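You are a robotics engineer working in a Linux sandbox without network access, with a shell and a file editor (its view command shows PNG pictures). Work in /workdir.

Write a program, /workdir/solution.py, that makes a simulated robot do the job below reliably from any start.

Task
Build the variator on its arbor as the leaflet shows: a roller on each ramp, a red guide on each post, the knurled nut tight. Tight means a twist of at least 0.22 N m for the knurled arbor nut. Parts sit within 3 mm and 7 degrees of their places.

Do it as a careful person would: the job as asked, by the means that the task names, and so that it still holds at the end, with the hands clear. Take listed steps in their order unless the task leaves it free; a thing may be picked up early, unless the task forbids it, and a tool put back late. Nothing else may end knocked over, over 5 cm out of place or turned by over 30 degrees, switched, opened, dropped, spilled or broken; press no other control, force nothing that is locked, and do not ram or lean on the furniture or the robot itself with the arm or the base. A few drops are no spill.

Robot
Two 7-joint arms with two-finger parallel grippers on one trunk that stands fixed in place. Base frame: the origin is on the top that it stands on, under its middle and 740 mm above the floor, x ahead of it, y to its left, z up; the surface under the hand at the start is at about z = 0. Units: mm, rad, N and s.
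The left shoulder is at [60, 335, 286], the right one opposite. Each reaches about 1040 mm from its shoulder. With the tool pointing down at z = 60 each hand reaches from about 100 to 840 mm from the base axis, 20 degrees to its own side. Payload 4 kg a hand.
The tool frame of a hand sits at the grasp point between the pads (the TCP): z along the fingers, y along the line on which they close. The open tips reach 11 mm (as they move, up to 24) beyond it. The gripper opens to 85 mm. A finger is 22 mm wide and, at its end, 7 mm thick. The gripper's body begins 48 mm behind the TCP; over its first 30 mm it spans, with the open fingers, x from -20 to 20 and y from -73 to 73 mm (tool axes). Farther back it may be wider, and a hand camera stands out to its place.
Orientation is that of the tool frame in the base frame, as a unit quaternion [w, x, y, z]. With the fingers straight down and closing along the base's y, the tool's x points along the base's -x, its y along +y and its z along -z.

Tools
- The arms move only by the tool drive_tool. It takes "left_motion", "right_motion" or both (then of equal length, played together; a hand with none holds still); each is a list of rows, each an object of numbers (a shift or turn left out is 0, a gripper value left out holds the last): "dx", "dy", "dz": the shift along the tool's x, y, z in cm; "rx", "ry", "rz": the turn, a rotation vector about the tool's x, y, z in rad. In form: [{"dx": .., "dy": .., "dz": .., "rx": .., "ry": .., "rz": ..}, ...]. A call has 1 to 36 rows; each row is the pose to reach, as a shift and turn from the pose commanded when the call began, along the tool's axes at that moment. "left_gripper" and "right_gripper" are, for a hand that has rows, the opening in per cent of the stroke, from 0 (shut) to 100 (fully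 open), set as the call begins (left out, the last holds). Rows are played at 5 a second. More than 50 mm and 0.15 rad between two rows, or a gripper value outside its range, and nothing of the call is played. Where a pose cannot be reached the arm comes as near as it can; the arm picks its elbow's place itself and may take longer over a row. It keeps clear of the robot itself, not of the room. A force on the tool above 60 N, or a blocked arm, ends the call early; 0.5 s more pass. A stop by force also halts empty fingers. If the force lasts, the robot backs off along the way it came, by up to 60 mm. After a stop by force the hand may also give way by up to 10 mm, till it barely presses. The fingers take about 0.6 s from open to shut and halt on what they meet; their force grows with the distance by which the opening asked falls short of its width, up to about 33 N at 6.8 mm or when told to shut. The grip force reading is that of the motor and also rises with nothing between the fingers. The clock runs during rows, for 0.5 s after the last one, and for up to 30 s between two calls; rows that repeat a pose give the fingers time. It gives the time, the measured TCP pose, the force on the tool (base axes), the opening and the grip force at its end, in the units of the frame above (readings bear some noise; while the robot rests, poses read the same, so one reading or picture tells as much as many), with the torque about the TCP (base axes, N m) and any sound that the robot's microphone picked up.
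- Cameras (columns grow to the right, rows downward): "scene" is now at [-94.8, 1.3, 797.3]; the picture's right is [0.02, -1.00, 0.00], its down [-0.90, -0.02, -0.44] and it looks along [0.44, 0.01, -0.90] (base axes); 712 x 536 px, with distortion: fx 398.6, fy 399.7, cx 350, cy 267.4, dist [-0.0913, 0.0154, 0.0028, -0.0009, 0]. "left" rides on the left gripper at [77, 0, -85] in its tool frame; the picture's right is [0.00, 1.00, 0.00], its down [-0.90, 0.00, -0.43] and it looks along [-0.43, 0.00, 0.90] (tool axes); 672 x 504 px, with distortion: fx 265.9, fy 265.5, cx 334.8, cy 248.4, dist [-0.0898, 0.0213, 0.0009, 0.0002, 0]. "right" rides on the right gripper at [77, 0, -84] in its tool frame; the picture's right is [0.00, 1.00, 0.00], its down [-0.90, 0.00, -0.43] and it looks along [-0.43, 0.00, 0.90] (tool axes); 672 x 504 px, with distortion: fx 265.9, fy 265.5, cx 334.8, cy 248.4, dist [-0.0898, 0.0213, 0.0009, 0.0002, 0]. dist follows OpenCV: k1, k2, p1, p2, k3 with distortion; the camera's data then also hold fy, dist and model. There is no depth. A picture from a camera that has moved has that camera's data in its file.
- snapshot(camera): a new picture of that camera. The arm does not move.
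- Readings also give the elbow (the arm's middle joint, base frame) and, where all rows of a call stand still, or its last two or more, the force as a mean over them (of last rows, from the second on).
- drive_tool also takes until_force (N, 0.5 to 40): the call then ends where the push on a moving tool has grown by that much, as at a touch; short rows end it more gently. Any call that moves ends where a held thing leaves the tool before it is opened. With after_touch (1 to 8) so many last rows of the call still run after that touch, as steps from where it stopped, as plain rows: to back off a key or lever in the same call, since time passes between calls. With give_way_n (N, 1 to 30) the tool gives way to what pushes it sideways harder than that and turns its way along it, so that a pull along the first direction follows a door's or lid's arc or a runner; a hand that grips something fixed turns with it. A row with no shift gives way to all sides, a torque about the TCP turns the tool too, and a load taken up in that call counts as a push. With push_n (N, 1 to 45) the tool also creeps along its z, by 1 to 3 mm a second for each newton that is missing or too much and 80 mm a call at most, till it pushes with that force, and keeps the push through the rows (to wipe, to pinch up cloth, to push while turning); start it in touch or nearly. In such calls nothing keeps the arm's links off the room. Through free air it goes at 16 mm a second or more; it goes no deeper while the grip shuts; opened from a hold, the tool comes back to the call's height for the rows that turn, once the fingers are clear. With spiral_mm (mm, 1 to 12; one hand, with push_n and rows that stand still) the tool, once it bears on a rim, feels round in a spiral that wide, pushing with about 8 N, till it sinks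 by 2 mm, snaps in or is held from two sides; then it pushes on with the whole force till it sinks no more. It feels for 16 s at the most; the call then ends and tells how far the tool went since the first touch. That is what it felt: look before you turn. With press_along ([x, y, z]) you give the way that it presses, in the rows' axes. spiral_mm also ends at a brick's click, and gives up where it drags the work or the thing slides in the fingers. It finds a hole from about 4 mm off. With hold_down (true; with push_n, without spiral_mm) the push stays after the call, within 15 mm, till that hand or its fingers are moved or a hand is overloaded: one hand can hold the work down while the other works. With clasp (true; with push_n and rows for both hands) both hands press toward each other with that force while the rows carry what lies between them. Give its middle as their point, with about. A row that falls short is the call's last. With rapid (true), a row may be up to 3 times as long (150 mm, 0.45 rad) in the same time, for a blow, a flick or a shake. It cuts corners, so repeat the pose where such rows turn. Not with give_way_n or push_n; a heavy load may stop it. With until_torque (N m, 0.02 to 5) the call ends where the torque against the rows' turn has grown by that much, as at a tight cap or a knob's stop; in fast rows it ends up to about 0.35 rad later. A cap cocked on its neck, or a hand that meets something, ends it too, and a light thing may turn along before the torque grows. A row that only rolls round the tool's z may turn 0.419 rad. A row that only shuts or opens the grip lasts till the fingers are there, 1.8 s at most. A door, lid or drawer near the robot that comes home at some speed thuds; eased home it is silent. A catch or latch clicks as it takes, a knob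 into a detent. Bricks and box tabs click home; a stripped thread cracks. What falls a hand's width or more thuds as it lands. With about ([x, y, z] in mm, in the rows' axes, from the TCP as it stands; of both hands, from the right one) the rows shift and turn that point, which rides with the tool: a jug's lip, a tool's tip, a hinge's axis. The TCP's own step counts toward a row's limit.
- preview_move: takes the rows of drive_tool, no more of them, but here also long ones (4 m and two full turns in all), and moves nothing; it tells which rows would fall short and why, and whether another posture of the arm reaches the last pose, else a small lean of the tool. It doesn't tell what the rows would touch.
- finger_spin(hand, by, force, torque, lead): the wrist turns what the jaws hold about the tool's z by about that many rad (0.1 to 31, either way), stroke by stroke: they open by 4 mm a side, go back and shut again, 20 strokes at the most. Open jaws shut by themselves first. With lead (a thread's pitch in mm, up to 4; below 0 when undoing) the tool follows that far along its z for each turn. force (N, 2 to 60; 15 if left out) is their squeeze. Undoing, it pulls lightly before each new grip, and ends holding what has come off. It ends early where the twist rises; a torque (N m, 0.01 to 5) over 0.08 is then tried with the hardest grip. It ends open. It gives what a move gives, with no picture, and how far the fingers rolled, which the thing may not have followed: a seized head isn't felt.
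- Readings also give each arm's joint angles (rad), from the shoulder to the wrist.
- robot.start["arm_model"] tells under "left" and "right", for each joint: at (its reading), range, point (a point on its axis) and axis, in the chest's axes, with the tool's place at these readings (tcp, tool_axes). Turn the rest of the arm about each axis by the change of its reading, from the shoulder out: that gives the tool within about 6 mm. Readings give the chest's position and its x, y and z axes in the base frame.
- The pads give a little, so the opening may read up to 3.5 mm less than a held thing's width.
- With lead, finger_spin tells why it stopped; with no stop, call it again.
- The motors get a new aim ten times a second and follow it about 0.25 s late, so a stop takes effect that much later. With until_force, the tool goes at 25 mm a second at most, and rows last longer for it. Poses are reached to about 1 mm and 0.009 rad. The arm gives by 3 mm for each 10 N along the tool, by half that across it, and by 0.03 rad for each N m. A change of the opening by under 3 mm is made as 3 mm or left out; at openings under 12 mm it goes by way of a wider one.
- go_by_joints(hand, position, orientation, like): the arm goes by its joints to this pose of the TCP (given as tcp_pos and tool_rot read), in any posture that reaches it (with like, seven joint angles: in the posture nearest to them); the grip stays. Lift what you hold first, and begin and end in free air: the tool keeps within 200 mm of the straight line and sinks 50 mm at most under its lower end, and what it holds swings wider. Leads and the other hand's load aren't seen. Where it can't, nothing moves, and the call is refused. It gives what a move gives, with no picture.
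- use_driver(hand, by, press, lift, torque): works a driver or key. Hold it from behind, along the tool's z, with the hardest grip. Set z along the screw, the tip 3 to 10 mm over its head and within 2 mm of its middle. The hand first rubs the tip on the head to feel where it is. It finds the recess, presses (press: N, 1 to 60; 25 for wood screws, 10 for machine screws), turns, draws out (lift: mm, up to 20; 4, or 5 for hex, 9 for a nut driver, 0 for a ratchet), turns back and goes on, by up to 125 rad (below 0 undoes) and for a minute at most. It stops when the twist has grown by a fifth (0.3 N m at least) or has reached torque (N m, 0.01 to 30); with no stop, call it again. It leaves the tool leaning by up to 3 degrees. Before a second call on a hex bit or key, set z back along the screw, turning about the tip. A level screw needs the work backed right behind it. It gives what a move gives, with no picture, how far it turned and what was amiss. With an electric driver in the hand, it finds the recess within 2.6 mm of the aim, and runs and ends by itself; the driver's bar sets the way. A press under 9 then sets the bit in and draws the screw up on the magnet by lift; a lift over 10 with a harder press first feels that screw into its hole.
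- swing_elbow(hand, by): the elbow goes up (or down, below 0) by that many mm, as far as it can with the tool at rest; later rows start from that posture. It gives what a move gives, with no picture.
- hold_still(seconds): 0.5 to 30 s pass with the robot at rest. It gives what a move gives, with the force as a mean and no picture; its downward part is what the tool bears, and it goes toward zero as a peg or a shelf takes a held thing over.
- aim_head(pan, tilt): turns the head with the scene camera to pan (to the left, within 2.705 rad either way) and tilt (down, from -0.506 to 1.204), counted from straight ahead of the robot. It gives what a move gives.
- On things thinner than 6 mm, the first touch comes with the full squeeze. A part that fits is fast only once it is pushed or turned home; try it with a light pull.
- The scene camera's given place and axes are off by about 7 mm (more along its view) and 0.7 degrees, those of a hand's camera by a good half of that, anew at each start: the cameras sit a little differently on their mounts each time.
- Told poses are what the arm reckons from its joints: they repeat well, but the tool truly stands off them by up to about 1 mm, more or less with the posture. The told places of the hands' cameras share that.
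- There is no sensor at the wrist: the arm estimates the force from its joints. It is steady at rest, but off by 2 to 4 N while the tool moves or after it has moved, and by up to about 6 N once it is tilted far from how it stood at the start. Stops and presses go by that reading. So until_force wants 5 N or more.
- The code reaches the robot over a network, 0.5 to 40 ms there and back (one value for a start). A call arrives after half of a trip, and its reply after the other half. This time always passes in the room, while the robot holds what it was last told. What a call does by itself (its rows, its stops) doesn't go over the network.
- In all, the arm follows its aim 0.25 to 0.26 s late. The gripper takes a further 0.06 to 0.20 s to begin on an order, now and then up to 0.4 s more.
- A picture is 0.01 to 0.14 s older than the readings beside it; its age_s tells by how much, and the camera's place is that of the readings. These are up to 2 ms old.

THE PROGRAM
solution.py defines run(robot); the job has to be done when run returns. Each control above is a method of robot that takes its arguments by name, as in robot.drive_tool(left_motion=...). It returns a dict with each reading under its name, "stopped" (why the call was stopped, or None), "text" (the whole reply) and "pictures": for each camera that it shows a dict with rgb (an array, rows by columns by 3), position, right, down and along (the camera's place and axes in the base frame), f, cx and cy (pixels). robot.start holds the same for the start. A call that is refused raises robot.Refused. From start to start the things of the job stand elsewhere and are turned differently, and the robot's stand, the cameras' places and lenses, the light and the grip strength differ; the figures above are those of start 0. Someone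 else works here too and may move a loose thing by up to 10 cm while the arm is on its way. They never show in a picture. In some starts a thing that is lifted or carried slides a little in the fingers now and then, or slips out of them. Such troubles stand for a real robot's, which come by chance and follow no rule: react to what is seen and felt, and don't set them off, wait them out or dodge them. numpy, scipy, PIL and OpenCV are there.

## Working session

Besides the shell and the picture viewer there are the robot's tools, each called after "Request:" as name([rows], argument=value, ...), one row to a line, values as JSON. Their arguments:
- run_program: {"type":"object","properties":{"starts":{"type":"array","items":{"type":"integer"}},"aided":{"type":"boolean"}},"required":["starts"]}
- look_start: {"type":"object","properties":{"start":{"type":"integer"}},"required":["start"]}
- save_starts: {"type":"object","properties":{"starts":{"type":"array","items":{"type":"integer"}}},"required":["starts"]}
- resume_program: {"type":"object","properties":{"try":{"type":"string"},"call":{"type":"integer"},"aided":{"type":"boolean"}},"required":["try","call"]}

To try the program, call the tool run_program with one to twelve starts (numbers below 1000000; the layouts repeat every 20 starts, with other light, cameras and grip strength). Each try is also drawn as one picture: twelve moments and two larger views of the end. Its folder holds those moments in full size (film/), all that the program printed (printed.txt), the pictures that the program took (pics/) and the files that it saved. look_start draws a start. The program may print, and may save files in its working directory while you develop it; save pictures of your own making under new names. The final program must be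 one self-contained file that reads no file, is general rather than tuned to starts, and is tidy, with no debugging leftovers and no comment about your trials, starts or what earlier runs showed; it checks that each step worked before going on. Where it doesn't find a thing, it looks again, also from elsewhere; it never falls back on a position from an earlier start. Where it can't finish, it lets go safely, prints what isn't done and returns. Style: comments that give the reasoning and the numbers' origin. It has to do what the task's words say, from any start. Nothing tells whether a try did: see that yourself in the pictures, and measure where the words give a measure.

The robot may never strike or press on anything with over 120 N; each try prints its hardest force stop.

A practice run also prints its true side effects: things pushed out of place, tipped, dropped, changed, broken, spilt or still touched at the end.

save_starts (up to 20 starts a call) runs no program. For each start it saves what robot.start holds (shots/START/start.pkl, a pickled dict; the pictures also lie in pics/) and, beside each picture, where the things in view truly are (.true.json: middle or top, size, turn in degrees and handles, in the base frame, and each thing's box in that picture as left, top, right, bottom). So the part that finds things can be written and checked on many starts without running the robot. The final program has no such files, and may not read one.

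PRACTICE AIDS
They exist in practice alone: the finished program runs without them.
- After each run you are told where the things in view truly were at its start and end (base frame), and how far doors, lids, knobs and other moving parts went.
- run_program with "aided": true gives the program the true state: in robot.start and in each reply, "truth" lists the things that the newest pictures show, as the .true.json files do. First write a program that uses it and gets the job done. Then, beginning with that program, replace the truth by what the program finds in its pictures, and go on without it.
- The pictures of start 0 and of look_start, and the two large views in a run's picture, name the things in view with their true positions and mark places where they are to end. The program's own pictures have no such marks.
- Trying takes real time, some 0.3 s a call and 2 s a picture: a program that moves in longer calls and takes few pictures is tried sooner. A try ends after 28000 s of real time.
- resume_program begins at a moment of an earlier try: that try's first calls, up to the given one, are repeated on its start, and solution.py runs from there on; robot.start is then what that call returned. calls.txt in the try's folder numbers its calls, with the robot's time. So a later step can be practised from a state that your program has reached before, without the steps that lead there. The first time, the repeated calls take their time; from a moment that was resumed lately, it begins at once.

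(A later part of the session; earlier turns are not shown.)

```bash
cd /workdir && cat src/80_job.py
```

```text
# ---------------------------------------------------------------- the job

# Outward and sideways offsets of the aim, for further tries at a seat with half a millimetre of play.
NUDGES = [(0, 0), (0, 0), (0, 0.7), (0, -0.7), (0.8, 0), (-0.8, 0), (0.8, 1.2), (0.8, -1.2)]

PITCH = 1.25        # of the arbor's thread
TIGHT = 0.22        # N m, as the task asks; the nut is drawn up to twice that if the grip allows
DOUBT = 0.06        # N m by which the arm's reading of a twist scatters
HEAD_AIMS = [(0.0, 1.1), (0.3, 1.0), (-0.3, 1.0), (0.0, 0.8)]      # pan and tilt; the first shows the whole table


class Job:
    def __init__(self, robot):
        self.robot, self.bench = robot, Bench(robot)
        self.finder = Finder(self.bench)
        self.spots = []         # bare places to set parts down

    def get_bearings(self):
        """Find the arbor and the leaflet, measure the cameras' mounts and look for all parts."""
        bench = self.bench
        for arm in bench.arms:
            bench.park(arm)
        for pan, tilt in HEAD_AIMS:
            self.robot.aim_head(pan=pan, tilt=tilt)
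            view = View(self.robot.snapshot(camera="scene")["pictures"]["scene"])
            arbor = find_arbor(view)
            if arbor is not None:
                break
        else:
            raise Miss("the arbor was not found")
        leaflet = find_leaflet(view, arbor)
        bench.arbor, bench.board, bench.leaflet = arbor, arbor, arbor @ leaflet
        views = []
        for arm in bench.arms[::-1]:
            calibrate(bench, arm)
            bench.board, bench.leaflet = bench.arbor, bench.arbor @ leaflet
            _log(arm.name, 'fix', arm.fix[:3, 3], rotvec(arm.fix) * 100, 'arbor', bench.arbor[:3, 3], heading(bench.arbor[:3, 0]) * 100, 'leaflet', bench.leaflet[:3, 3], heading(bench.leaflet[:3, 0]) * 100)  #DEV
            views += self.finder.overview(arm)
        self.finder.take_stock(views)
        self.spots = self.finder.survey.bare_spots
        return True

    def plan(self, part, holder=None, aside=False):
        bench = self.bench
        spots = [spot for spot in self.spots if bench.room(spot + grid([0], [0], [10, 60]), bench.solids(part)) >= 30]
        return Plan(bench, part, spots, holder, aside)

    # -- one move of a part

    def grasp(self, part, arm, grip, span):
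        """Bring open fingers down round a part and shut them."""
        bench, kind = self.bench, part.kind
        tool = part.pose @ grip
        above = pose(32 * way_out(tool))
        bench.travel(arm, above @ tool, span + PICK_PLAY)
        if not arm.allowed([blend(above @ tool, tool, share) for share in (0.5, 1)]):
            arm.barred.append(tool)
            raise Miss(f"the {arm.name} arm cannot get down to the {kind.name} that way")
        # The last look before the grip is taken in the same posture, so the arm's own errors drop out.
        view, others = arm.look(), bench.solids(part)
        T = fit(kind.shape, part.pose, [view], (1, 1, 0, 0, 0, 0.04), 4, others)
        score = match(kind.shape, T, [view], others)
        _log('  hover', T[:3, 3] - part.pose[:3, 3], 'score %.2f' % score)  #DEV
        if score < 0.7 * SEEN:
            bench.snags.append(tool)
            raise Miss(f"the {kind.name} is no longer seen where it was")
        part.pose, tool = T, T @ grip
        arm.move(blend(tool, above @ tool, 0.75), pace=0.2)
        arm.feel(tool, way_out(tool), 10, 4)
        if (arm.tcp[:3, 3] - tool[:3, 3]) @ way_out(tool) > 1.5:
            bench.snags.append(tool)
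            raise Miss(f"the fingers met something beside the {kind.name}")
        # The pads will centre the part and square it up; along them it stays as it stands.
        off = inverse(tool) @ arm.tcp
        arm.jaws(0)
        _log('  grip', arm.tcp[:3, 3] - tool[:3, 3], 'width', arm.width, span, arm.force)  #DEV
        arm.grip, arm.span = grip @ shift(off[0, 3], 0, off[2, 3]), span
        if not arm.holding():
            bench.snags.append(tool)
            raise Miss(f"the jaws shut to {arm.width:.0f} mm on the {kind.name}")

    def lift(self, arm):
        """Raise the load clear of its neighbours and, if it is on the shaft, of that."""
        T, height = arm.aim @ inverse(arm.grip), 30
        if apart(T, self.bench.arbor) < 12:
            height = max(height, SHAFT_TOP + 6 - apply(T, arm.load.kind.cloud)[:, 2].min())
        arm.move(shift(z=height) @ arm.aim, pace=0.15)

    def release(self, arm, play, height=30):
        arm.load = None
        arm.jaws(arm.span + play)
        arm.move(pose(height * way_out(arm.aim)) @ arm.aim, pace=0.2)

    def check_load(self, arm, view):
        """Look how the part sits in the fingers, where it may have slid."""
        kind = arm.load.kind
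        arm.check_grip()
        held, axes, has_slid = arm.tcp @ inverse(arm.grip), arm.tcp[:3, :3], False
        T = fit(kind.shape, held, [view], (0.4, 0.25, 0.25, 0.004, 0.01, 0.01), 3, axes=axes)
        score = match(kind.shape, T, [view])
        # Between the pads it can slide in their plane and turn about the line of the grip.
        pads = arm.tcp @ shift(z=fingertip(arm.span) - 3)
        poses = [pads @ spin(y=turn) @ inverse(pads) @ held for turn in steps(0.6, 0.06)]
        for _, S in search(kind.shape, poses, grid(steps(1.5, 0.75), [0], steps(9, 0.75)) @ axes.T, [view], 0.8)[:3]:
            S = fit(kind.shape, S, [view], (0.5, 0.25, 1.5, 0.004, 0.06, 0.01), 2, axes=axes)
            slid = match(kind.shape, S, [view])
            # A shift along the line of sight hardly shows, and a small part can be fitted wrongly that way.
            shown = view.project(apply(nearest_twin(kind, T, S), kind.cloud)) - view.project(apply(T, kind.cloud))
            if np.linalg.norm(shown, axis=1).mean() < 2.5:
                continue
            if slid > score:  #DEV
                _log('     alt %.2f' % slid, (inverse(arm.tcp) @ S - inverse(arm.grip))[:3, 3], axes.T @ rotvec(S @ inverse(held)) * 100)  #DEV
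            if slid > 1.2 * score + 0.05:
                T, score, has_slid = S, (slid - 0.05) / 1.2, True
        _log('  load %.2f' % score, (inverse(arm.tcp) @ T - inverse(arm.grip))[:3, 3], axes.T @ rotvec(T @ inverse(held)) * 100, 'w', arm.width)  #DEV
        _held(arm)  #DEV
        arm.grip, arm.load.pose = inverse(T) @ arm.tcp, T
        if has_slid:
            raise Miss(f"the {kind.name} has slid in the fingers")

    def check_arbor(self, arm, view):
        """Measure the arbor, and the pulley and the plate on it, from where the arm now stands."""
        bench = self.bench
        shape, known = (PULLEY.shape, bench.of(PULLEY)[0].pose) if arm.load.kind is ROLLER else (ARBOR, bench.arbor)
        others = [thing for thing in bench.solids() if thing[0] not in (shape, CLEATS)]
        moved = pose((fit(shape, known, [view], (1, 1, 0, 0, 0, 0.01), 3, others) - known)[:3, 3])
        _log('  stack', moved[:3, 3])  #DEV
        bench.arbor = moved @ bench.arbor
        for part in bench.parts:
            if part.fitted:
                part.pose = moved @ part.pose
        track_stack(bench, [view])

    def aim_at(self, arm, plan):
        """Look at the load and its goal, and give the tool's pose for letting go."""
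        def seat():
            return min(free_seats(self.bench, part.kind), key=lambda S: apart(S, plan.goal))

        part, view = arm.load, arm.look()
        self.check_load(arm, view)
        if plan.seating:
            before = seat()
            self.check_arbor(arm, view)
            plan.goal = seat() @ inverse(before) @ plan.goal
        return shift(z=plan.rise) @ nearest_twin(part.kind, part.pose, plan.goal) @ arm.grip

    def lower(self, arm, tool, catch):
        """Go down to a pose; the load may meet something from catch above it. Tell how far it stays short."""
        height = arm.aim[2, 3] - tool[2, 3]
        arm.move(shift(z=max(height - 2, catch + 3)) @ tool, pace=0.2)
        if height > catch + 7:
            arm.feel(shift(z=catch + 3) @ tool, UP, 12, 4)
        _log('  pause', arm.tcp[:3, 3] - tool[:3, 3])  #DEV
        # A millimetre more than needed makes sure that the part bears, or that its bevel guides it in.
        touched = arm.feel(shift(z=-1.2) @ tool, UP, 12, np.clip(catch / 4, 2, 4))
        _log('  down', touched, arm.tcp[:3, 3] - tool[:3, 3], arm.force)  #DEV
        return arm.tcp[2, 3] - tool[2, 3]

    def insert(self, arm, plan, tool):
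        """Bring the load down into its seat."""
        kind = arm.load.kind
        if kind in STACK:
            # The shaft stands firm, so a part that catches on it can feel its way round.
            if self.lower(arm, tool, plan.catch) < 3:
                return
            for _ in range(3):
                arm.look()  #DEV
                arm.read(self.robot.drive_tool(**arm.rows([arm.aim]), push_n=10, spiral_mm=3,
                                               press_along=(-arm.aim[2, :3]).tolist()))
                _log('  spiral', arm.tcp[:3, 3] - tool[:3, 3], arm.force)  #DEV
                # No step on the shaft is so near to a seat: the rest is what it has slid down in the fingers.
                if arm.tcp[2, 3] - tool[2, 3] < 6:
                    return
        else:
            # The pulley would only be dragged round by that, so the part is lifted and aimed anew.
            for outward, sideways in NUDGES:
                radial = spin(z=heading((plan.goal - self.bench.arbor)[:3, 3]))
                if self.lower(arm, pose(apply(radial, (outward, sideways, 0))) @ tool, plan.catch) < min(3, 0.35 * plan.catch):
                    return
                arm.look()  #DEV
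                arm.move(shift(z=plan.catch + 10) @ tool, pace=0.2)
                tool = self.aim_at(arm, plan)
        raise Miss(f"the {kind.name} did not go into its seat")

    def put(self, arm, plan):
        part = arm.load
        foot = apply(plan.goal, part.kind.cloud)[:, 2].min()
        height = SHAFT_TOP + 12 - foot if plan.seating else 25
        self.bench.travel(arm, shift(z=height) @ plan.goal @ arm.grip)
        tool = self.aim_at(arm, plan)
        _log('  put', 'seat' if plan.seating else 'stage', (tool @ inverse(arm.grip))[:3, 3], 'rise', plan.rise, 'lean %.2f' % slant(-tool[:3, 2]))  #DEV
        if not plan.seating:
            if self.lower(arm, shift(z=0.9) @ tool, 2) > 3:
                self.spots = [spot for spot in self.spots if apart(pose(spot), plan.goal) > 20]
                raise Miss(f"something is in the way where the {part.kind.name} was to be set down")
            part.staged += 1
        elif part.kind is NUT:
            # The nut comes to rest on the thread about 8 mm above its seat.
            arm.move(shift(z=arm.aim[2, 3] - tool[2, 3] - 3) @ tool, pace=0.2)
            arm.feel(tool, UP, 6, 1.5)
            _log('  nut down', arm.tcp[:3, 3] - tool[:3, 3], arm.force)  #DEV
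            return self.run_down(arm, part)
        else:
            self.insert(arm, plan, tool)
        arm.look()  #DEV
        part.pose = shift(z=-plan.rise) @ tool @ inverse(arm.grip)
        self.release(arm, plan.play, max(height, 25))

    # -- the nut

    def run_down(self, arm, nut):
        """Spin the nut down its thread and tighten it. Whether it is home then is seen afterwards."""
        arm.load = None
        # The hand follows the thread's lead, also if the nut does not, so it stops just under the seat.
        while (arm.tcp @ inverse(arm.grip))[2, 3] > STACK[NUT] - 1.5:
            height = arm.tcp[2, 3]
            reply = arm.read(self.robot.finger_spin(hand=arm.name, by=12.5, lead=PITCH, torque=TIGHT))
            _log('  spin', (arm.tcp @ inverse(arm.grip))[:3, 3], arm.force, arm.width, {k: v for k, v in reply.items() if k in ('stopped', 'fingers rolled', 'strokes')})  #DEV
            if reply["stopped"] or arm.tcp[2, 3] > height - 0.5:
                break
        nut.pose = self.bench.arbor @ shift(z=max(STACK[NUT], (arm.tcp @ inverse(arm.grip))[2, 3]))
        nut.tight = self.tighten(arm) > TIGHT + DOUBT
        self.release(arm, 10)

    def tighten(self, arm):
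        """Turn the nut on in small steps with the hardest grip, and give the twist that it has borne.

        A stroke back can drag the nut loose by some degrees, so the last turn is made here, one way only."""
        def turn():
            arm.drive([arm.aim @ spin(z=0.03)] * 3, free=False)
            _nut(arm)  #DEV
            return -arm.moment @ arm.tcp[:3, 2]

        arm.move(arm.aim @ spin(z=-arm.posture[5]))      # to the middle of the wrist's range
        idle = np.mean([turn() for _ in range(4)])      # what the arm reads with open jaws
        arm.jaws(0)
        twists, borne = [0.0], 0.0
        # The pads bite and slip by turns, every 30 degrees of the knurl; 40 steps give them two bites.
        while len(twists) <= 40 and borne < 2 * TIGHT:
            twists.append(turn() - idle)
            borne = max(borne, np.mean(twists[-2:]))
        _log('  twist %.2f' % borne, 'idle %.2f' % idle, np.array(twists))  #DEV
        return borne

    def work_nut(self, nut):
        """The nut is on the shaft but not home and tight: turn it on, or take it off to start it anew."""
        arm, *hold = reach_for(self.bench, nut, NUT.holds, 0.2, PICK_PLAY)
        self.grasp(nut, arm, *hold)
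        if not nut.tight and nut.pose[2, 3] < STACK[NUT] + 6:
            return self.run_down(arm, nut)
        nut.tight = False
        for _ in range(6):      # its three or so calls' worth of thread, with some to spare
            reply = arm.read(self.robot.finger_spin(hand=arm.name, by=-12.5, lead=-PITCH))
            _log('  undo', (arm.tcp @ inverse(arm.grip))[:3, 3], arm.force, arm.width, reply['stopped'])  #DEV
            if reply["stopped"]:
                break
        if not arm.holding():
            raise Miss("the nut did not come off")
        arm.load = nut
        self.lift(arm)

    # -- putting things right

    def poke(self, part):
        """Where the fingers have no room round a part, drag it a little by its top."""
        bench, cloud = self.bench, apply(part.pose, part.kind.cloud)
        arm, grip, _ = reach_for(bench, part, pokes(part), 0.6, 0)
        tool = part.pose @ grip
        bench.travel(arm, shift(z=25) @ tool, 0)
        arm.move(shift(z=6) @ tool, pace=0.2)
        arm.feel(shift(z=-6) @ tool, UP, 6, 1.5)
        # The way with the most room for the part and the hand; each further time, the next best.
        points = np.vstack([cloud + 2 * UP, apply(arm.aim, hand_points(0))])
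        ways = sorted((12 * T[:3, 0] for T in yaws(8)), key=lambda way: -sum(
            bench.room(points + share * way, bench.solids(part), 10) for share in (0.5, 1)))
        way = ways[part.poked % len(ways)]
        part.poked += 1
        arm.drive([pose(way * share) @ arm.aim for share in np.linspace(0, 1, 7)[1:]], free=False, until_force=15)
        _log('  poke', way, arm.tcp[:3, 3] - tool[:3, 3], arm.force)  #DEV
        arm.move(shift(z=30) @ arm.aim, pace=0.2)

    def square_up(self):
        """The guides lock the plate to the pulley, so both can be turned to the leaflet's bearing by the hub."""
        bench, plate = self.bench, self.bench.of(PLATE)[0]
        turn = wrap(heading(bench.arbor[:3, 0]) - heading(plate.pose[:3, 0]), 2 * PI / 3)
        if abs(turn) < 0.06:        # half of the 7 degrees allowed
            return True
        _log('  square up %.1f' % np.degrees(turn))  #DEV
        arm, *hold = reach_for(bench, plate, PLATE.holds, 0.3, PICK_PLAY)
        self.grasp(plate, arm, *hold)
        moved = bench.arbor @ spin(z=turn) @ inverse(bench.arbor)
        arm.move(moved @ arm.aim, pace=0.2)
        for part in bench.parts:
            if part.fitted:
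                part.pose = moved @ part.pose
        self.release(arm, PICK_PLAY)
        views = self.finder.close_ups(apply(plate.pose, PLATE.middle), plate)
        track_stack(bench, views)
        self.finder.recheck(views)
        return False

    def recover(self):
        """After a miss: note a lost part, loosen empty jaws, and draw the hand up out of the work."""
        bench, arm = self.bench, self.bench.active
        if arm is None:
            return
        if arm.load and not arm.holding():
            part, arm.load = arm.load, None
            under = (arm.tcp @ inverse(arm.grip))[:3, 3]
            part.pose = part.kind.lying(part.kind.rests[0], [*under[:2], bench.floor(under[None])[0]])
        with suppress(Miss, self.robot.Refused):
            if not arm.load:
                arm.jaws(arm.width + 3)
            if bench.freedom(arm, arm.aim, arm.width) < 12:
                arm.move(pose(40 * way_out(arm.aim)) @ arm.aim, pace=0.2)

    # -- the whole

    def note_if_seated(self, part):
        """Mark a part as fitted if it was seen well within the 3 mm and 7 degrees of a free seat."""
        kind = part.kind
        for seat in free_seats(self.bench, kind):
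            seat = nearest_twin(kind, part.pose, seat @ shift(-1.3 * (kind is ROLLER)))
            way, angle = differ(part.pose, seat)
            if way < 10:  #DEV
                _log('  seat off', part.pose[:3, 3] - seat[:3, 3], 'angle %.1f' % np.degrees(angle))  #DEV
            if way < 2.3 and angle < 0.1 and (part.tight or kind is not NUT):
                turn = heading((part.pose @ inverse(seat))[:3, 0]) * (kind in (PULLEY, PLATE))
                part.pose, part.fitted = seat @ spin(z=turn), True
        return part.fitted

    def advance(self, part):
        """Look where a part is, and take it one move nearer to its seat."""
        bench, plan = self.bench, None
        if not (bench.active and bench.active.load):
            self.finder.locate(part)
            _found(part)  #DEV
            if self.note_if_seated(part):
                return
            if part.kind is NUT and apart(part.pose, bench.arbor) < 4 and slant(part.pose[:3, 2]) < 0.2:
                return self.work_nut(part)
            try:
                plan = self.plan(part)
            except Stuck as stuck:
                print(f"{stuck}; dragging it")
                return self.poke(part)
            _log('  plan', plan.arm.name, 'cost %.1f' % plan.cost, 'span', plan.span, 'seat' if plan.seating else 'stage', 'rise', plan.rise, 'lean %.2f' % slant(-(part.pose @ plan.grip)[:3, 2]), inverse(plan.grip)[:3, 3])  #DEV
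            self.grasp(part, plan.arm, plan.grip, plan.span)
            plan.arm.load = part
            self.lift(plan.arm)
            _held(plan.arm)  #DEV
        arm = bench.active
        # A seat is so narrow that the hold counts as it really turned out.
        self.put(arm, plan if plan and not plan.seating else self.plan(part, arm))

    def persist(self, step, tries):
        """Repeat a step until it tells that it is done."""
        for _ in range(tries):
            try:
                if step():
                    return True
            except (Miss, self.robot.Refused) as miss:
                print(miss)
                self.recover()
        return False

    def build(self):
        """Fit the parts in the leaflet's order. One that is later missed in its seat comes up again."""
        bench = self.bench
        for _ in range(2 * len(bench.parts)):
            _checkpoint(self)  #DEV
            part = next((part for part in bench.parts if not part.fitted), None)
            if part is None:
                return
            if part.kind is WASHER:
                self.persist(self.square_up, 3)
            # Turning a guide over takes up to three moves; the rest is for slips and misses.
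            if not self.persist(lambda: self.advance(part) or part.fitted, 16):
                return

    def put_aside(self):
        """Set down what a hand still holds, and tell whether both are empty."""
        arm = self.bench.active
        if arm and arm.load:
            self.put(arm, self.plan(arm.load, arm, aside=True))
        return True

    def clear_hands(self):
        if self.bench.active:
            self.bench.park(self.bench.active)
        return True


def run(robot):
    job = Job(robot)
    if _restore(job) or job.persist(job.get_bearings, 3):  #DEV
        job.build()  #DEV
        _after(job)  #DEV
    if False:  #DEV
        job.build()
    job.persist(job.put_aside, 4)
    job.persist(job.clear_hands, 3)
    undone = [part.kind.name for part in job.bench.parts if not part.fitted]
    print("Not fitted: " + ", ".join(undone) if undone else "The variator is built and its nut is tight.")
```

```bash
cd /workdir && cat dev/rec.py dev/p_job.py dev/lib.py dev/ed.py resume.py; ls runs | tail -30; ls /tmp/*.py /tmp/*.sh; cat /tmp/l.sh /tmp/t10.py /tmp/t8.py
```

```text
# ---- development only: records every call for replay
import pickle as _pk, time as _tm, traceback as _tb
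np.set_printoptions(precision=2,suppress=True,linewidth=200)
class _Rec:
    def __init__(s,robot):
        s._r=robot; s.start=robot.start; s.Refused=robot.Refused; s.f=open('rec.pkl','wb'); s.n=0; s.last=robot.start; s.truth={}
        s._put('start',{},robot.start)
    def _put(s,name,kw,r):
        r=dict(r)
        if r.get('pictures'):
            r['pictures']={c:{**p,'rgb':cv2.imencode('.png',np.ascontiguousarray(p['rgb']),[cv2.IMWRITE_PNG_COMPRESSION,1])[1]} for c,p in r['pictures'].items()}
        _pk.dump((name,kw,r),s.f); s.f.flush()
    def __getattr__(s,name):
        def call(**kw):
            try: r=getattr(s._r,name)(**kw)
            except s.Refused as e:
                s._put(name,kw,{'refused':str(e)}); s.n+=1; _log('REFUSED',name,str(e)[:200]); raise
            s._put(name,kw,r); s.n+=1
            if 'time_s' in r: s.last=r
            if r.get('truth'): s.truth['all']=r['truth']
            if r.get('stopped'): _log('   stop:',name,str(r['stopped'])[:160])
            return r
        return call
_lf=None; _R=None; _print=print
def _log(*a):
    global _lf
    if _lf is None: _lf=open('log.txt','w')
    _print(f'[{_R.n if _R else 0} {_R.last["time_s"] if _R else 0:.0f}s]',*a,file=_lf,flush=True)
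def _nut(arm):
    y=[x['yaw'] for x in _R.truth.get('all',[]) if x['name'].split()[-1]=='nut']
    _log('      nut',y,arm.moment[2],arm.width)
_run=run; _RESUME=None
def print(*a): _log('PRINT',*a)
def _near(kind,T):
    L=_R.truth.get('all') or []
    key={'roller':'weight'}.get(kind.name,kind.name.split()[-1]); c=apply(T,kind.middle)
    L=[x for x in L if key==x['name'].split()[-1]]
    if not L: return None,c
    return min(L,key=lambda x:np.linalg.norm(c-x['centre'])),c
def _truth(kind,T,axes=np.eye(3)):
    x,c=_near(kind,T)
    return f"true-est {(np.array(x['centre'])-c)@axes} tilt {x['tilt']} yaw {x['yaw']}" if x else ''
def _held(arm):
    T=arm.tcp@inverse(arm.grip);t=_truth(arm.load.kind,T,arm.tcp[:3,:3])
    if t: _log('     held',t,'est tilt %.0f'%np.degrees(slant(T[:3,2])))
def _found(part):
    _log('FOUND',part.kind.name,part.pose[:3,3],'tilt %.0f yaw %.1f'%(np.degrees(slant(part.pose[:3,2])),np.degrees(heading(part.pose[:3,0]))),'m %.2f'%getattr(part,'match',0),_truth(part.kind,part.pose))
def _checkpoint(job):
    b=job.bench
    st=dict(n=_R.n,arbor=b.arbor,board=b.board,leaflet=b.leaflet,fix=[a.fix for a in b.arms],active=b.active and b.active.name,
            parts=[(p.pose,p.fitted,p.staged) for p in b.parts],spots=job.spots,start={k:_R.start[k] for k in('arm_model','chest position')})
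    with open('states.pkl','ab') as f: _pk.dump(st,f)
    _log('CHECKPOINT',sum(p.fitted for p in b.parts),'missing',[p.kind.name for p in b.parts if p.pose is None],'cpu %.0f'%_tm.process_time())
def _restore(job):
    if not _RESUME: return False
    st,b=_RESUME,job.bench
    b.arbor,b.board,b.leaflet,job.spots=st['arbor'],st['board'],st['leaflet'],st['spots']
    for a,f in zip(b.arms,st['fix']):
        a.fix=f
        if a.name==st['active']: b.active=a
    for p,(T,f,n) in zip(b.parts,st['parts']): p.pose,p.fitted,p.staged=T,f,n
    return True
def run(robot):
    global _R
    if _RESUME: robot.start={**_RESUME['start'],**robot.hold_still(seconds=0.5)}
    robot=_R=_Rec(robot); t=_tm.time()
    try: _run(robot)
    except Exception:
        _log(_tb.format_exc()); _print(_tb.format_exc()[-200:])
    _print('calls',_R.n,'real %.0f s cpu %.0f s'%(_tm.time()-t,_tm.process_time()))
def _after(job): pass
def _stop(job): return False
import sys,glob,pickle,json; sys.path.insert(0,'/workdir/dev')
import cam
exec(compile(''.join(open(f).read() for f in sorted(glob.glob('/workdir/src/*.py'))),'src','exec'))
_log=lambda *a:print(*a)
np.set_printoptions(precision=2,suppress=True,linewidth=200)
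def records(run):
    out=[]
    with open(f'{run}/rec.pkl','rb') as f:
        while True:
            try: out.append(pickle.load(f))
            except EOFError: return out
def unpack(p): return {**p,'rgb':cv2.imdecode(p['rgb'],cv2.IMREAD_COLOR)}
def asdict(v): return dict(position=v.eye,right=v.pose[:3,0],down=v.pose[:3,1],along=v.pose[:3,2],f=v.focal[0],fy=v.focal[1],cx=v.middle[0],cy=v.middle[1],dist=v.lens,rgb=v.rgb)
def overlay(things,v,c,half,n=360,others=()):
    q=cam.aim(asdict(v),c,half,n);im=q['rgb']
    for shape,T in things:
        pts=visible_edges(shape,T,v,others)[0]
        if len(pts):
            for u in cam.proj(q,pts): cv2.circle(im,tuple(int(round(a*16)) for a in u),12,(0,255,0),-1,cv2.LINE_AA,4)
    return im
def full(things,v):
    im=v.rgb.copy()
    for shape,T in things:
        for u in visible_edges(shape,T,v)[1]: im[int(round(u[1])),int(round(u[0]))]=(0,255,0)
    return im
def truth0(s): return json.load(open(f'/workdir/shots/{s%20}/pics/000_scene.true.json'))['things']
class End(BaseException): pass
class Replay:
    class Refused(Exception): pass
    def __init__(s,run,stop=None):
        s.R=records(run); s.n=0; s.stop=stop; s.start=s._get(0)
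    def _get(s,i):
        r=dict(s.R[i][2])
        if r.get('pictures'): r['pictures']={c:unpack(p) for c,p in r['pictures'].items()}
        return r
    def __getattr__(s,name):
        def call(**kw):
            if name=='preview_move' and (s.n+1>=len(s.R) or s.R[s.n+1][0]!=name): return {}
            s.n+=1
            while s.n<len(s.R) and s.R[s.n][0]=='preview_move' and name!='preview_move': s.n+=1
            if s.n>=len(s.R) or s.n==s.stop: raise End()
            if s.R[s.n][0]!=name: print('DIVERGED at',s.n,name,s.R[s.n][0]); raise End()
            if 'refused' in s.R[s.n][2]: raise s.Refused(s.R[s.n][2]['refused'])
            return s._get(s.n)
        return call
def views_of(run,fixes=None):
    """{call number: View}"""
    R=records(run);out={};last=R[0][2]
    if fixes is None:
        st=pickle.load(open(f'{run}/state.pkl','rb'));fixes={h:st[h][0] for h in('left','right') if h in st}
    for n,(name,kw,r) in enumerate(R):
        if 'time_s' in r and 'left_tcp_pos' in r: last=r
        if name=='snapshot':
            c=kw['camera'];hand=[]
            if c!='scene':
                w,*q=last[c+'_tool_rot'];hand=[(fingers(int(round(last[c+'_width']))),pose(last[c+'_tcp_pos'],Rotation.from_quat([*q,w]).as_matrix()))]
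            out[n]=View(unpack(r['pictures'][c]),fixes.get(c,np.eye(4)),hand);out[n].cam=c
    return out
def survey_of(run):
    """bench, survey views, calibration views, truth"""
    V=views_of(run);st=pickle.load(open(run+'/state.pkl','rb'));rp=Replay(run)
    b=Bench(rp);A=st['right'][1]
    b.arbor=b.board=A;b.leaflet=A@st['leaflet']@shift(z=4)
    sv=[v for h in('left','right') for n,v in V.items() if st[h][3]<n<=st[h][4]]
    cv=[v for h in('left','right') for n,v in V.items() if st[h][2]<n<=st[h][3]]
    return b,sv,cv,truth0(int(run.split('start')[1]))
def states(run):
    out=[]
    with open(f'{run}/states.pkl','rb') as f:
        while True:
            try: out.append(pickle.load(f))
            except EOFError: return out
def run_views(run):
    f=states(run)[0]['fix'];return views_of(run,dict(left=f[0],right=f[1]))
def crop(v,half=30,n=400,z=25,things=()):
    return overlay(things,v,apply(v.hand[0][1],(0,0,z)),half,n)
def sub(p,*pairs):
    p='/workdir/src/'+p;s=open(p).read()
    for a,b in pairs:
        assert a in s,a
        s=s.replace(a,b)
    open(p,'w').write(s)
def between(p,a,b,new):
    p='/workdir/src/'+p;s=open(p).read()
    i=s.index(a);j=s.index(b,i) if b else len(s)
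    open(p,'w').write(s[:i]+new+s[j:])
# python resume.py RUN K [python statements on st]: builds solution.py to resume at the checkpoint with K parts fitted
import sys,pickle,os,base64,numpy as np
run,k=sys.argv[1],int(sys.argv[2]);S=[]
with open(f'runs/{run}/states.pkl','rb') as f:
    while True:
        try: S.append(pickle.load(f))
        except EOFError: break
st=[s for s in S if sum(p[1] for p in s['parts'])==k][0]
st.setdefault('start',{q:pickle.load(open(f'runs/{run}/rec.pkl','rb'))[2][q] for q in('arm_model','chest position')})
for c in sys.argv[3:]: exec(c)
os.system('python build.py rec p_job '+os.environ.get('TAIL',''))
open('solution.py','a').write('\nimport base64\n_RESUME=_pk.loads(base64.b64decode(%r))\n'%base64.b64encode(pickle.dumps(st)))
print('checkpoint at call',st['n'])
017_start4
017_start5
017_start7
017_start8
017_start9
018_start0
018_start1
018_start2
018_start3
018_start6
018_start9
019_start0
019_start1
019_start2
019_start3
020_start0
020_start4
020_start9
021_start9
022_start10
022_start12
022_start13
022_start14
022_start17
022_start18
022_start19
022_start2
022_start4
022_start6
022_start7
/tmp/e.py
/tmp/e1.py
/tmp/e2.py
/tmp/e3.py
/tmp/g.py
/tmp/j.py
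/tmp/l.sh
/tmp/m.py
/tmp/n.py
/tmp/n2.py
/tmp/names.py
/tmp/pp.py
/tmp/r1.py
/tmp/r2.py
/tmp/ra.py
/tmp/s.py
/tmp/smoke.py
/tmp/t1.py
/tmp/t10.py
/tmp/t2.py
/tmp/t3.py
/tmp/t4.py
/tmp/t5.py
/tmp/t6.py
/tmp/t7.py
/tmp/t8.py
/tmp/t9.py
/tmp/tr.py
/tmp/tt.py
/tmp/v.py
/tmp/v2.py
/tmp/v3.py
/tmp/w.py
/tmp/wall.py
/tmp/z1.py
/tmp/z2.py
/tmp/z3.py
#!/bin/bash
# l.sh RUN FROMCHECKPOINT NLINES : compact log
awk -v k="CHECKPOINT $2 " 'index($0,k){f=1} f' runs/$1/log.txt | grep -v -E "held true|  stack|hover|pause|  pulley \[|  ramp plate \[|     re |^  +(File|~|try|job|\^|raise|self|arm|path|bench|return|_after|b\.)" | sed 's/  */ /g; s/stopped in row//; s/; the commanded.*//; s/the force on the tool changed by as much as was asked/touch/' | cut -c1-${4:-170} | head -${3:-60}
exec(open('/workdir/dev/lib.py').read())
import resource,time,faulthandler
resource.setrlimit(resource.RLIMIT_AS,(3500<<20,3500<<20))
faulthandler.dump_traceback_later(60,exit=True)
run='runs/022_start10';st=states(run)[-1]
J=Job(Replay(run));b=J.bench
b.arbor,b.board,b.leaflet,J.spots=st['arbor'],st['board'],st['leaflet'],st['spots']
for p,(T,f,n) in zip(b.parts,st['parts']): p.pose,p.fitted,p.staged=T,f,n
part=[p for p in b.parts if not p.fitted][0]
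part.pose=pose((309.48,-12.1,21))@spin(z=np.radians(-65.8))@spin(y=PI/2)
for p in b.parts: print(p.kind.name,p.pose[:3,3])
t=time.time()
try: pl=J.plan(part);print(pl.cost)
except Miss as m: print(m)
print(time.time()-t,resource.getrusage(0).ru_maxrss/1e3)
exec(open('/workdir/dev/lib.py').read())
_truth=lambda *a:''
import time
run='runs/015_start1';st=states(run)[0]
J=Job(Replay(run));b=J.bench
b.arbor=b.board=pose((360,90,0));b.leaflet=st['leaflet']
def stack(n):
    for p in b.parts: p.pose=None;p.fitted=False
    for p in b.parts[:n]:
        p.pose=free_seats(b,p.kind)[0]@shift(-1.3*(p.kind is ROLLER));p.fitted=True
stack(15)
for part,holds,lean in((b.of(NUT)[0],NUT.holds,.2),(b.of(PLATE)[0],PLATE.holds,.3)):
    if part.kind is PLATE: stack(13)
    t=time.time();arm,g,w=reach_for(b,part,holds,lean,7);print(part.kind.name,arm.name,(part.pose@g)[:3,3],w,time.time()-t)
# pokes
for n,where in((4,(12,38,77)),(11,(20,25,100)),(0,(-64,0,14)),(13,(30,0,96))):
    stack(n);p=b.parts[n]
    p.pose=p.kind.lying(p.kind.rests[-1],(0,0,0));p.pose=shift(*(b.arbor[:3,3]+where))@p.pose
    try:
        t=time.time();arm,g,w=reach_for(b,p,pokes(p),.6,0);print('poke',p.kind.name,arm.name,(p.pose@g)[:3,3],w,time.time()-t)
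    except Miss as m: print(m)
# empty views
V=run_views(run);v=list(V.values())[0]
stack(13);track_stack(b,[v])
```

```bash
cd /workdir && /tmp/l.sh 022_start4 1 45 200; echo ------; grep -n -B6 "fingers met" runs/022_start7/log.txt | cut -c1-200 | head -40; cat /tmp/wall.py | head -30
```

```text
[126 175s] CHECKPOINT 1 missing [] cpu 88
[135 181s] FOUND drive boss [176.9 142.04 12. ] tilt 90 yaw -179.7 m 0.39 true-est [ 0.1 -1.04 0. ] tilt 90 yaw -90.0
[135 181s] plan right cost 10.9 span 24 stage rise 0.0 lean 0.52 [-2.6 -0. 21.33]
[143 196s] grip [ 0.02 -0.15 0.73] width 23.6 24 [-0.4 0.1 3.1]
[147 202s] alt 0.48 [-1.24 0.1 -3.06] [ 0. -13.21 0.02]
[147 202s] alt 0.47 [-0.42 0.11 -3.11] [ 0.02 -9.7 0.21]
[147 202s] alt 0.43 [ 0.61 0.24 -5.64] [ 0.08 -13.71 0.52]
[147 202s] load 0.40 [-0.38 0.24 -0.03] [0.01 0.27 0.1 ] w 23.6
[147 202s] put stage [531. 306. 16.5] rise 0.0 lean 1.04
[150 208s] stop: drive_tool  6 (right hand): touch
[150 208s] down True [1.14 2.25 8.51] [-1.4 -1.3 1.5]
[150 208s] PRINT something is in the way where the drive boss was to be set down
[154 212s] alt 0.46 [-0.23 0.07 -7.11] [ 0.06 -22.45 0.46]
[154 212s] alt 0.43 [-0.14 0.02 -4.69] [ 0.05 -14.43 0.43]
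[154 212s] alt 0.43 [ 0.22 0.08 -3.79] [ 0.05 -9.87 0.52]
[154 212s] load 0.39 [-0.63 0.14 0.01] [-0.03 -0.61 -0.33] w 23.6
[154 212s] put stage [594. 387. 16.5] rise 0.0 lean 1.05
[157 216s] down False [ 0.25 -0.43 -1.34] [-0.2 -1.1 -0.2]
[160 219s] PRINT no view of the drive boss
[176 239s] FOUND drive boss [595.39 387.65 16.5 ] tilt 0 yaw -145.5 m 0.53 true-est [-0.39 -0.65 0.5 ] tilt 179 yaw -56.0
[176 239s] plan left cost 0.0 span 24 seat rise 0.0 lean 0.00 [-0. 0. 22.83]
[180 242s] PRINT the drive boss is no longer seen where it was
[190 247s] PRINT The drive boss is not where it was; looking round there.
[211 275s] stop: drive_tool  4 (left hand): the arm was blocked (hand on something outside)
[220 285s] stop: drive_tool  4 (left hand): the arm was blocked (hand on something outside)
[220 285s] PRINT no view of the drive boss
[221 286s] PRINT Looking for the drive boss all over the bench.
[284 377s] stop: drive_tool  4 (left hand): the arm was blocked (hand on something outside)
[293 386s] stop: drive_tool  4 (left hand): the arm was blocked
[293 386s] PRINT no view of the drive boss
[294 387s] PRINT Looking for the drive boss all over the bench.
[355 472s] PRINT the drive boss was not found
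[356 478s] PRINT Looking for the drive boss all over the bench.
[418 569s] stop: drive_tool  4 (left hand): the arm was blocked (hand on something outside)
[427 578s] stop: drive_tool  4 (left hand): the arm was blocked (hand on something outside)
[427 578s] PRINT no view of the drive boss
[428 579s] PRINT Looking for the drive boss all over the bench.
[477 654s] PRINT the drive boss was not found
[478 661s] PRINT Looking for the drive boss all over the bench.
[540 750s] stop: drive_tool  4 (left hand): the arm was blocked (hand on something outside)
[549 760s] stop: drive_tool  4 (left hand): the arm was blocked (hand on something outside)
[549 760s] PRINT no view of the drive boss
[550 760s] PRINT Looking for the drive boss all over the bench.
[593 830s] PRINT the drive boss was not found
[594 837s] PRINT Looking for the drive boss all over the bench.
------
186-[444 489s] FOUND ramp plate [310.69  40.14  90.29] tilt 0 yaw 1.4 m 0.75 true-est [ 0.31 -0.14 -0.16] tilt 0 yaw -89.0
187-[444 489s]   seat off [ 0.5  -0.49  0.29] angle 0.0
188-[444 489s] CHECKPOINT 10 missing [] cpu 132
189-[455 502s] FOUND guide [ 141.68 -290.22    8.5 ] tilt 0 yaw -102.5 m 0.61 true-est [0.32 0.22 0.5 ] tilt 0 yaw -102.0
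190-[455 502s]   plan left cost 12.3 span 12 stage rise 0.0 lean 0.26 [-4.   0.  21.2]
191-[462 518s]   hover [0.49 0.57 0.  ] score 0.60
192:[464 520s] PRINT the fingers met something beside the guide
193-[478 540s] FOUND guide [ 141.64 -290.15    8.5 ] tilt 0 yaw -102.8 m 0.61 true-est [0.36 0.15 0.5 ] tilt 0 yaw -102.0
194-[478 540s]   plan left cost 13.8 span 18 seat rise 0.75 lean 0.52 [ 6.12 -0.   27.77]
195-[485 554s]   hover [0.68 0.97 0.  ] score 0.59
196:[487 557s] PRINT the fingers met something beside the guide
197-[501 576s] FOUND guide [ 141.61 -290.19    8.5 ] tilt 0 yaw -102.5 m 0.62 true-est [0.39 0.19 0.5 ] tilt 0 yaw -102.0
198-[501 576s]   plan left cost 15.3 span 12 stage rise 0.0 lean 0.26 [-4.  -0.  21.2]
199-[508 591s]   hover [0.61 0.35 0.  ] score 0.60
200:[510 594s] PRINT the fingers met something beside the guide
201-[524 612s] FOUND guide [ 141.97 -290.18    8.5 ] tilt 0 yaw -102.3 m 0.60 true-est [0.03 0.18 0.5 ] tilt 0 yaw -102.0
202-[524 612s]   plan left cost 16.9 span 18 seat rise 0.75 lean 0.52 [ 6.13 -0.   27.77]
203-[531 627s]   hover [0.36 1.23 0.  ] score 0.63
204:[533 630s] PRINT the fingers met something beside the guide
exec(open('/workdir/dev/lib.py').read())
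ims=[]
for run in sys.argv[1:]:
    R=[];f=open(f'runs/{run}/rec.pkl','rb')
    while True:
        n,k,r=pickle.load(f)
        if n=='snapshot' and k['camera']=='scene': break
    v=View(unpack(r['pictures']['scene']));st=states('runs/'+run)[0]
    im=v.rgb.copy();A=st['arbor'];L=st['leaflet']
    a=fit(BOARD,find_arbor(v),[v],(3,3,15,.01,.01,.02),6);M=a@inverse(A)
    for dx,c in((190,(255,0,0)),(222,(0,255,0))):
        for y in np.arange(-700,700,25):
            u=v.project(apply(M,[L[0,3]+dx,y,0]));cv2.circle(im,tuple(int(x) for x in u),1,c,-1)
    print(run,A[:2,3],L[:2,3],L[0,3]-A[0,3])
    ims.append(im[20:420,30:680])
cam.save('a.png',np.vstack([np.hstack(ims[i:i+2]) for i in range(0,len(ims),2)]))
```

```bash
cd /workdir && tail -60 runs/022_start12/log.txt | grep -v -E "held true|  stack|hover|pause|  pulley \[|  ramp plate \[|     re " | cut -c1-200 | head -40; cat /tmp/names.py | head -30; cat /tmp/smoke.py; cat /tmp/t7.py
```

```text
[483 541s]   turn -1.7
[483 541s]   put seat [310.05  39.44  90.  ] rise 0.0 lean 0.01
[486 545s]   down False [ 0.16  0.3  -0.07] [-1.7 -0.4  2.9]
[498 553s]   turn 0.0
[498 553s] FOUND ramp plate [310.51  39.88  90.18] tilt 0 yaw -4.2 m 0.64 true-est [-0.51  0.12 -0.05] tilt 0 yaw -94.0
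[498 553s]   seat off [0.45 0.43 0.18] angle 0.8
[498 553s] CHECKPOINT 10 missing [] cpu 136
[509 567s] FOUND guide [ 137.46 -271.52    8.5 ] tilt 180 yaw 48.6 m 0.53 true-est [-0.46 -0.48  0.5 ] tilt 180 yaw 48.0
[509 567s]   plan right cost 33.4 span 12 stage rise 0.0 lean 0.79 [ 0.  -0.  23.7]
[537 583s] PRINT no clear way for the right arm
[547 591s] FOUND guide [ 137.55 -271.61    8.5 ] tilt 180 yaw 48.6 m 0.57 true-est [-0.55 -0.39  0.5 ] tilt 180 yaw 48.0
[547 591s]   plan right cost 41.4 span 12 stage rise 0.0 lean 0.79 [-0.   0.  23.7]
[575 606s] PRINT no clear way for the right arm
[585 613s] FOUND guide [ 137.34 -271.47    8.5 ] tilt 180 yaw 48.8 m 0.56 true-est [-0.34 -0.53  0.5 ] tilt 180 yaw 48.0
[585 613s]   plan right cost 49.4 span 12 stage rise 0.0 lean 0.79 [ 0.   0.  23.7]
[613 630s] PRINT no clear way for the right arm
[623 638s] FOUND guide [ 137.36 -271.43    8.5 ] tilt 180 yaw 48.6 m 0.55 true-est [-0.36 -0.57  0.5 ] tilt 180 yaw 48.0
[623 638s]   plan right cost 57.4 span 12 stage rise 0.0 lean 0.79 [ 0.   0.  23.7]
[651 654s] PRINT no clear way for the right arm
[661 662s] FOUND guide [ 137.28 -271.52    8.5 ] tilt 180 yaw 48.8 m 0.55 true-est [-0.28 -0.48  0.5 ] tilt 180 yaw 48.0
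[661 662s]   plan right cost 65.4 span 12 stage rise 0.0 lean 0.79 [ 0.  -0.  23.7]
[689 678s] PRINT no clear way for the right arm
[699 685s] FOUND guide [ 137.58 -271.51    8.5 ] tilt 180 yaw 48.9 m 0.57 true-est [-0.58 -0.49  0.5 ] tilt 180 yaw 48.0
[699 685s]   plan right cost 73.2 span 12 stage rise 0.0 lean 0.79 [ 0.  -0.  23.7]
[727 702s] PRINT no clear way for the right arm
[737 709s] FOUND guide [ 137.39 -271.66    8.5 ] tilt 180 yaw 48.7 m 0.57 true-est [-0.39 -0.34  0.5 ] tilt 180 yaw 48.0
[737 709s]   plan right cost 81.4 span 12 stage rise 0.0 lean 0.79 [ 0.  -0.  23.7]
[765 724s] PRINT no clear way for the right arm
[775 732s] FOUND guide [ 137.24 -271.7     8.5 ] tilt 180 yaw 48.4 m 0.56 true-est [-0.24 -0.3   0.5 ] tilt 180 yaw 48.0
[775 732s]   plan right cost 89.6 span 12 stage rise 0.0 lean 0.79 [ 0.  -0.  23.7]
[803 747s] PRINT no clear way for the right arm
[813 754s] FOUND guide [ 137.37 -271.38    8.5 ] tilt 180 yaw 48.5 m 0.56 true-est [-0.37 -0.62  0.5 ] tilt 180 yaw 48.0
[813 754s]   plan right cost 97.5 span 12 stage rise 0.0 lean 0.79 [-0.   0.  23.7]
[841 770s] PRINT no clear way for the right arm
[851 777s] FOUND guide [ 137.31 -271.43    8.5 ] tilt 180 yaw 48.4 m 0.55 true-est [-0.31 -0.57  0.5 ] tilt 180 yaw 48.0
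[851 777s]   plan right cost 105.6 span 12 stage rise 0.0 lean 0.79 [-0.   0.  23.7]
[879 793s] PRINT no clear way for the right arm
[889 800s] FOUND guide [ 137.23 -271.56    8.5 ] tilt 180 yaw 48.8 m 0.56 true-est [-0.23 -0.44  0.5 ] tilt 180 yaw 48.0
[889 800s]   plan right cost 113.4 span 12 stage rise 0.0 lean 0.79 [ 0.  -0.  23.7]
[917 816s] PRINT no clear way for the right arm
# crude undefined-name / unused-name scan
import ast,builtins,sys,symtable
src=open(sys.argv[1] if len(sys.argv)>1 else '/workdir/solution.py').read()
top=symtable.symtable(src,'s','exec')
defined={s.get_name() for s in top.get_symbols() if s.is_assigned() or s.is_imported() or s.is_namespace()}
used=set()
def walk(t):
    for s in t.get_symbols():
        if s.is_referenced() and (s.is_global() or t is top):
            used.add(s.get_name())
            if s.get_name() not in defined and not hasattr(builtins,s.get_name()): print('undefined',s.get_name(),'in',t.get_name())
        if t is not top and t.get_type()=='function' and s.is_local() and not s.is_referenced() and not s.get_name().startswith(('_','.')):
            free=any(s.get_name() in [x.get_name() for x in c.get_symbols() if x.is_free()] for c in t.get_children())
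            if not free: print('unused local',s.get_name(),'in',t.get_name())
    for c in t.get_children(): walk(c)
walk(top)
print('unused globals',defined-used)
tree=ast.parse(src)
attrs_set={n.attr for n in ast.walk(tree) if isinstance(n,ast.Attribute) and isinstance(n.ctx,ast.Store)}
attrs_get={n.attr for n in ast.walk(tree) if isinstance(n,ast.Attribute) and isinstance(n.ctx,ast.Load)}
meths={f.name for c in ast.walk(tree) if isinstance(c,ast.ClassDef) for f in c.body if isinstance(f,ast.FunctionDef)}
print('attrs set never read',attrs_set-attrs_get); print('methods never used',meths-attrs_get)
print('attrs read never set',sorted(attrs_get-attrs_set-meths-set(dir(__import__("numpy")))-set(dir(__import__("numpy").ndarray))-set(dir(__import__("cv2")))))
print('long lines',sum(len(l)>120 for l in src.splitlines()))
# smoke test of solution.py on a kinematic dummy
import runpy,pickle,os,numpy as np,sys
from scipy.spatial.transform import Rotation as Ro
os.makedirs('/tmp/sm',exist_ok=True);os.chdir('/tmp/sm')
class D:
    class Refused(Exception): pass
    def __init__(s): s.start=pickle.load(open('/workdir/shots/0/start.pkl','rb'));s.r={k:v for k,v in s.start.items() if k!='pictures'};s.r['stopped']=None
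    def preview_move(s,**k): return {'text':'ok'}
    def drive_tool(s,**k):
        for h in('left','right'):
            if h+'_motion' in k:
                m=k[h+'_motion'][-1];w,*q=s.r[h+'_tool_rot'];R=Ro.from_quat([*q,w])
                s.r[h+'_tcp_pos']=np.array(s.r[h+'_tcp_pos'])+R.apply([10*m['dx'],10*m['dy'],10*m['dz']])
                q=(R*Ro.from_rotvec([m['rx'],m['ry'],m['rz']])).as_quat();s.r[h+'_tool_rot']=[q[3],*q[:3]]
        return dict(s.r)
runpy.run_path('/workdir/solution.py')['run'](D())
exec(open('/workdir/dev/lib.py').read())
run='runs/015_start1';st=states(run)[0]
J=Job(Replay(run));b=J.bench
b.arbor=b.board=pose((360,90,0));b.leaflet=st['leaflet']
def stack(n):
    for p in b.parts: p.pose=None;p.fitted=False
    for p in b.parts[:n]:
        p.pose=free_seats(b,p.kind)[0]@shift(-1.3*(p.kind is ROLLER));p.fitted=True
stack(8)
seat=free_seats(b,ROLLER)[0];part=b.parts[8]
names={id(p.kind.shape):p.kind.name for p in b.parts};names[id(ARBOR)]='arbor'
for grip,w,c in ROLLER.holds[:3]:
    T=min(seat@ROLLER.twins,key=lambda T:(T@grip)[2,2]+0.01*(T@grip)[:3,0]@seat[:3,0])
    for rise in (3.75,4.5,5.25,6):
        tool=shift(z=rise)@T@grip
        print(apply(inverse(seat),tool[:3,3]),rise,[(names.get(id(s),'?'),round(float(b.room(apply(tool,hand_points(16)),[(s,S)],5)),2)) for s,S in b.solids(part) if b.room(apply(tool,hand_points(16)),[(s,S)],5)<5])
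for n in (3,4,5,6,7,8,9,10,11,12,13,14):
    stack(n);p=b.parts[n];p.pose=p.kind.lying(p.kind.rests[0],(260,-95,12+8*(p.kind in(PLATE,WASHER))))
    pl=Plan(b,p,[])
    print(p.kind.name,pl.arm.name,'%.1f'%pl.cost,pl.span,pl.seating,pl.rise,'catch %.1f'%pl.catch,'lean %.2f %.2f'%(slant(-(p.pose@pl.grip)[:3,2]),slant(-(pl.goal@pl.grip)[:3,2])),(inverse(pl.grip))[:3,3])
```

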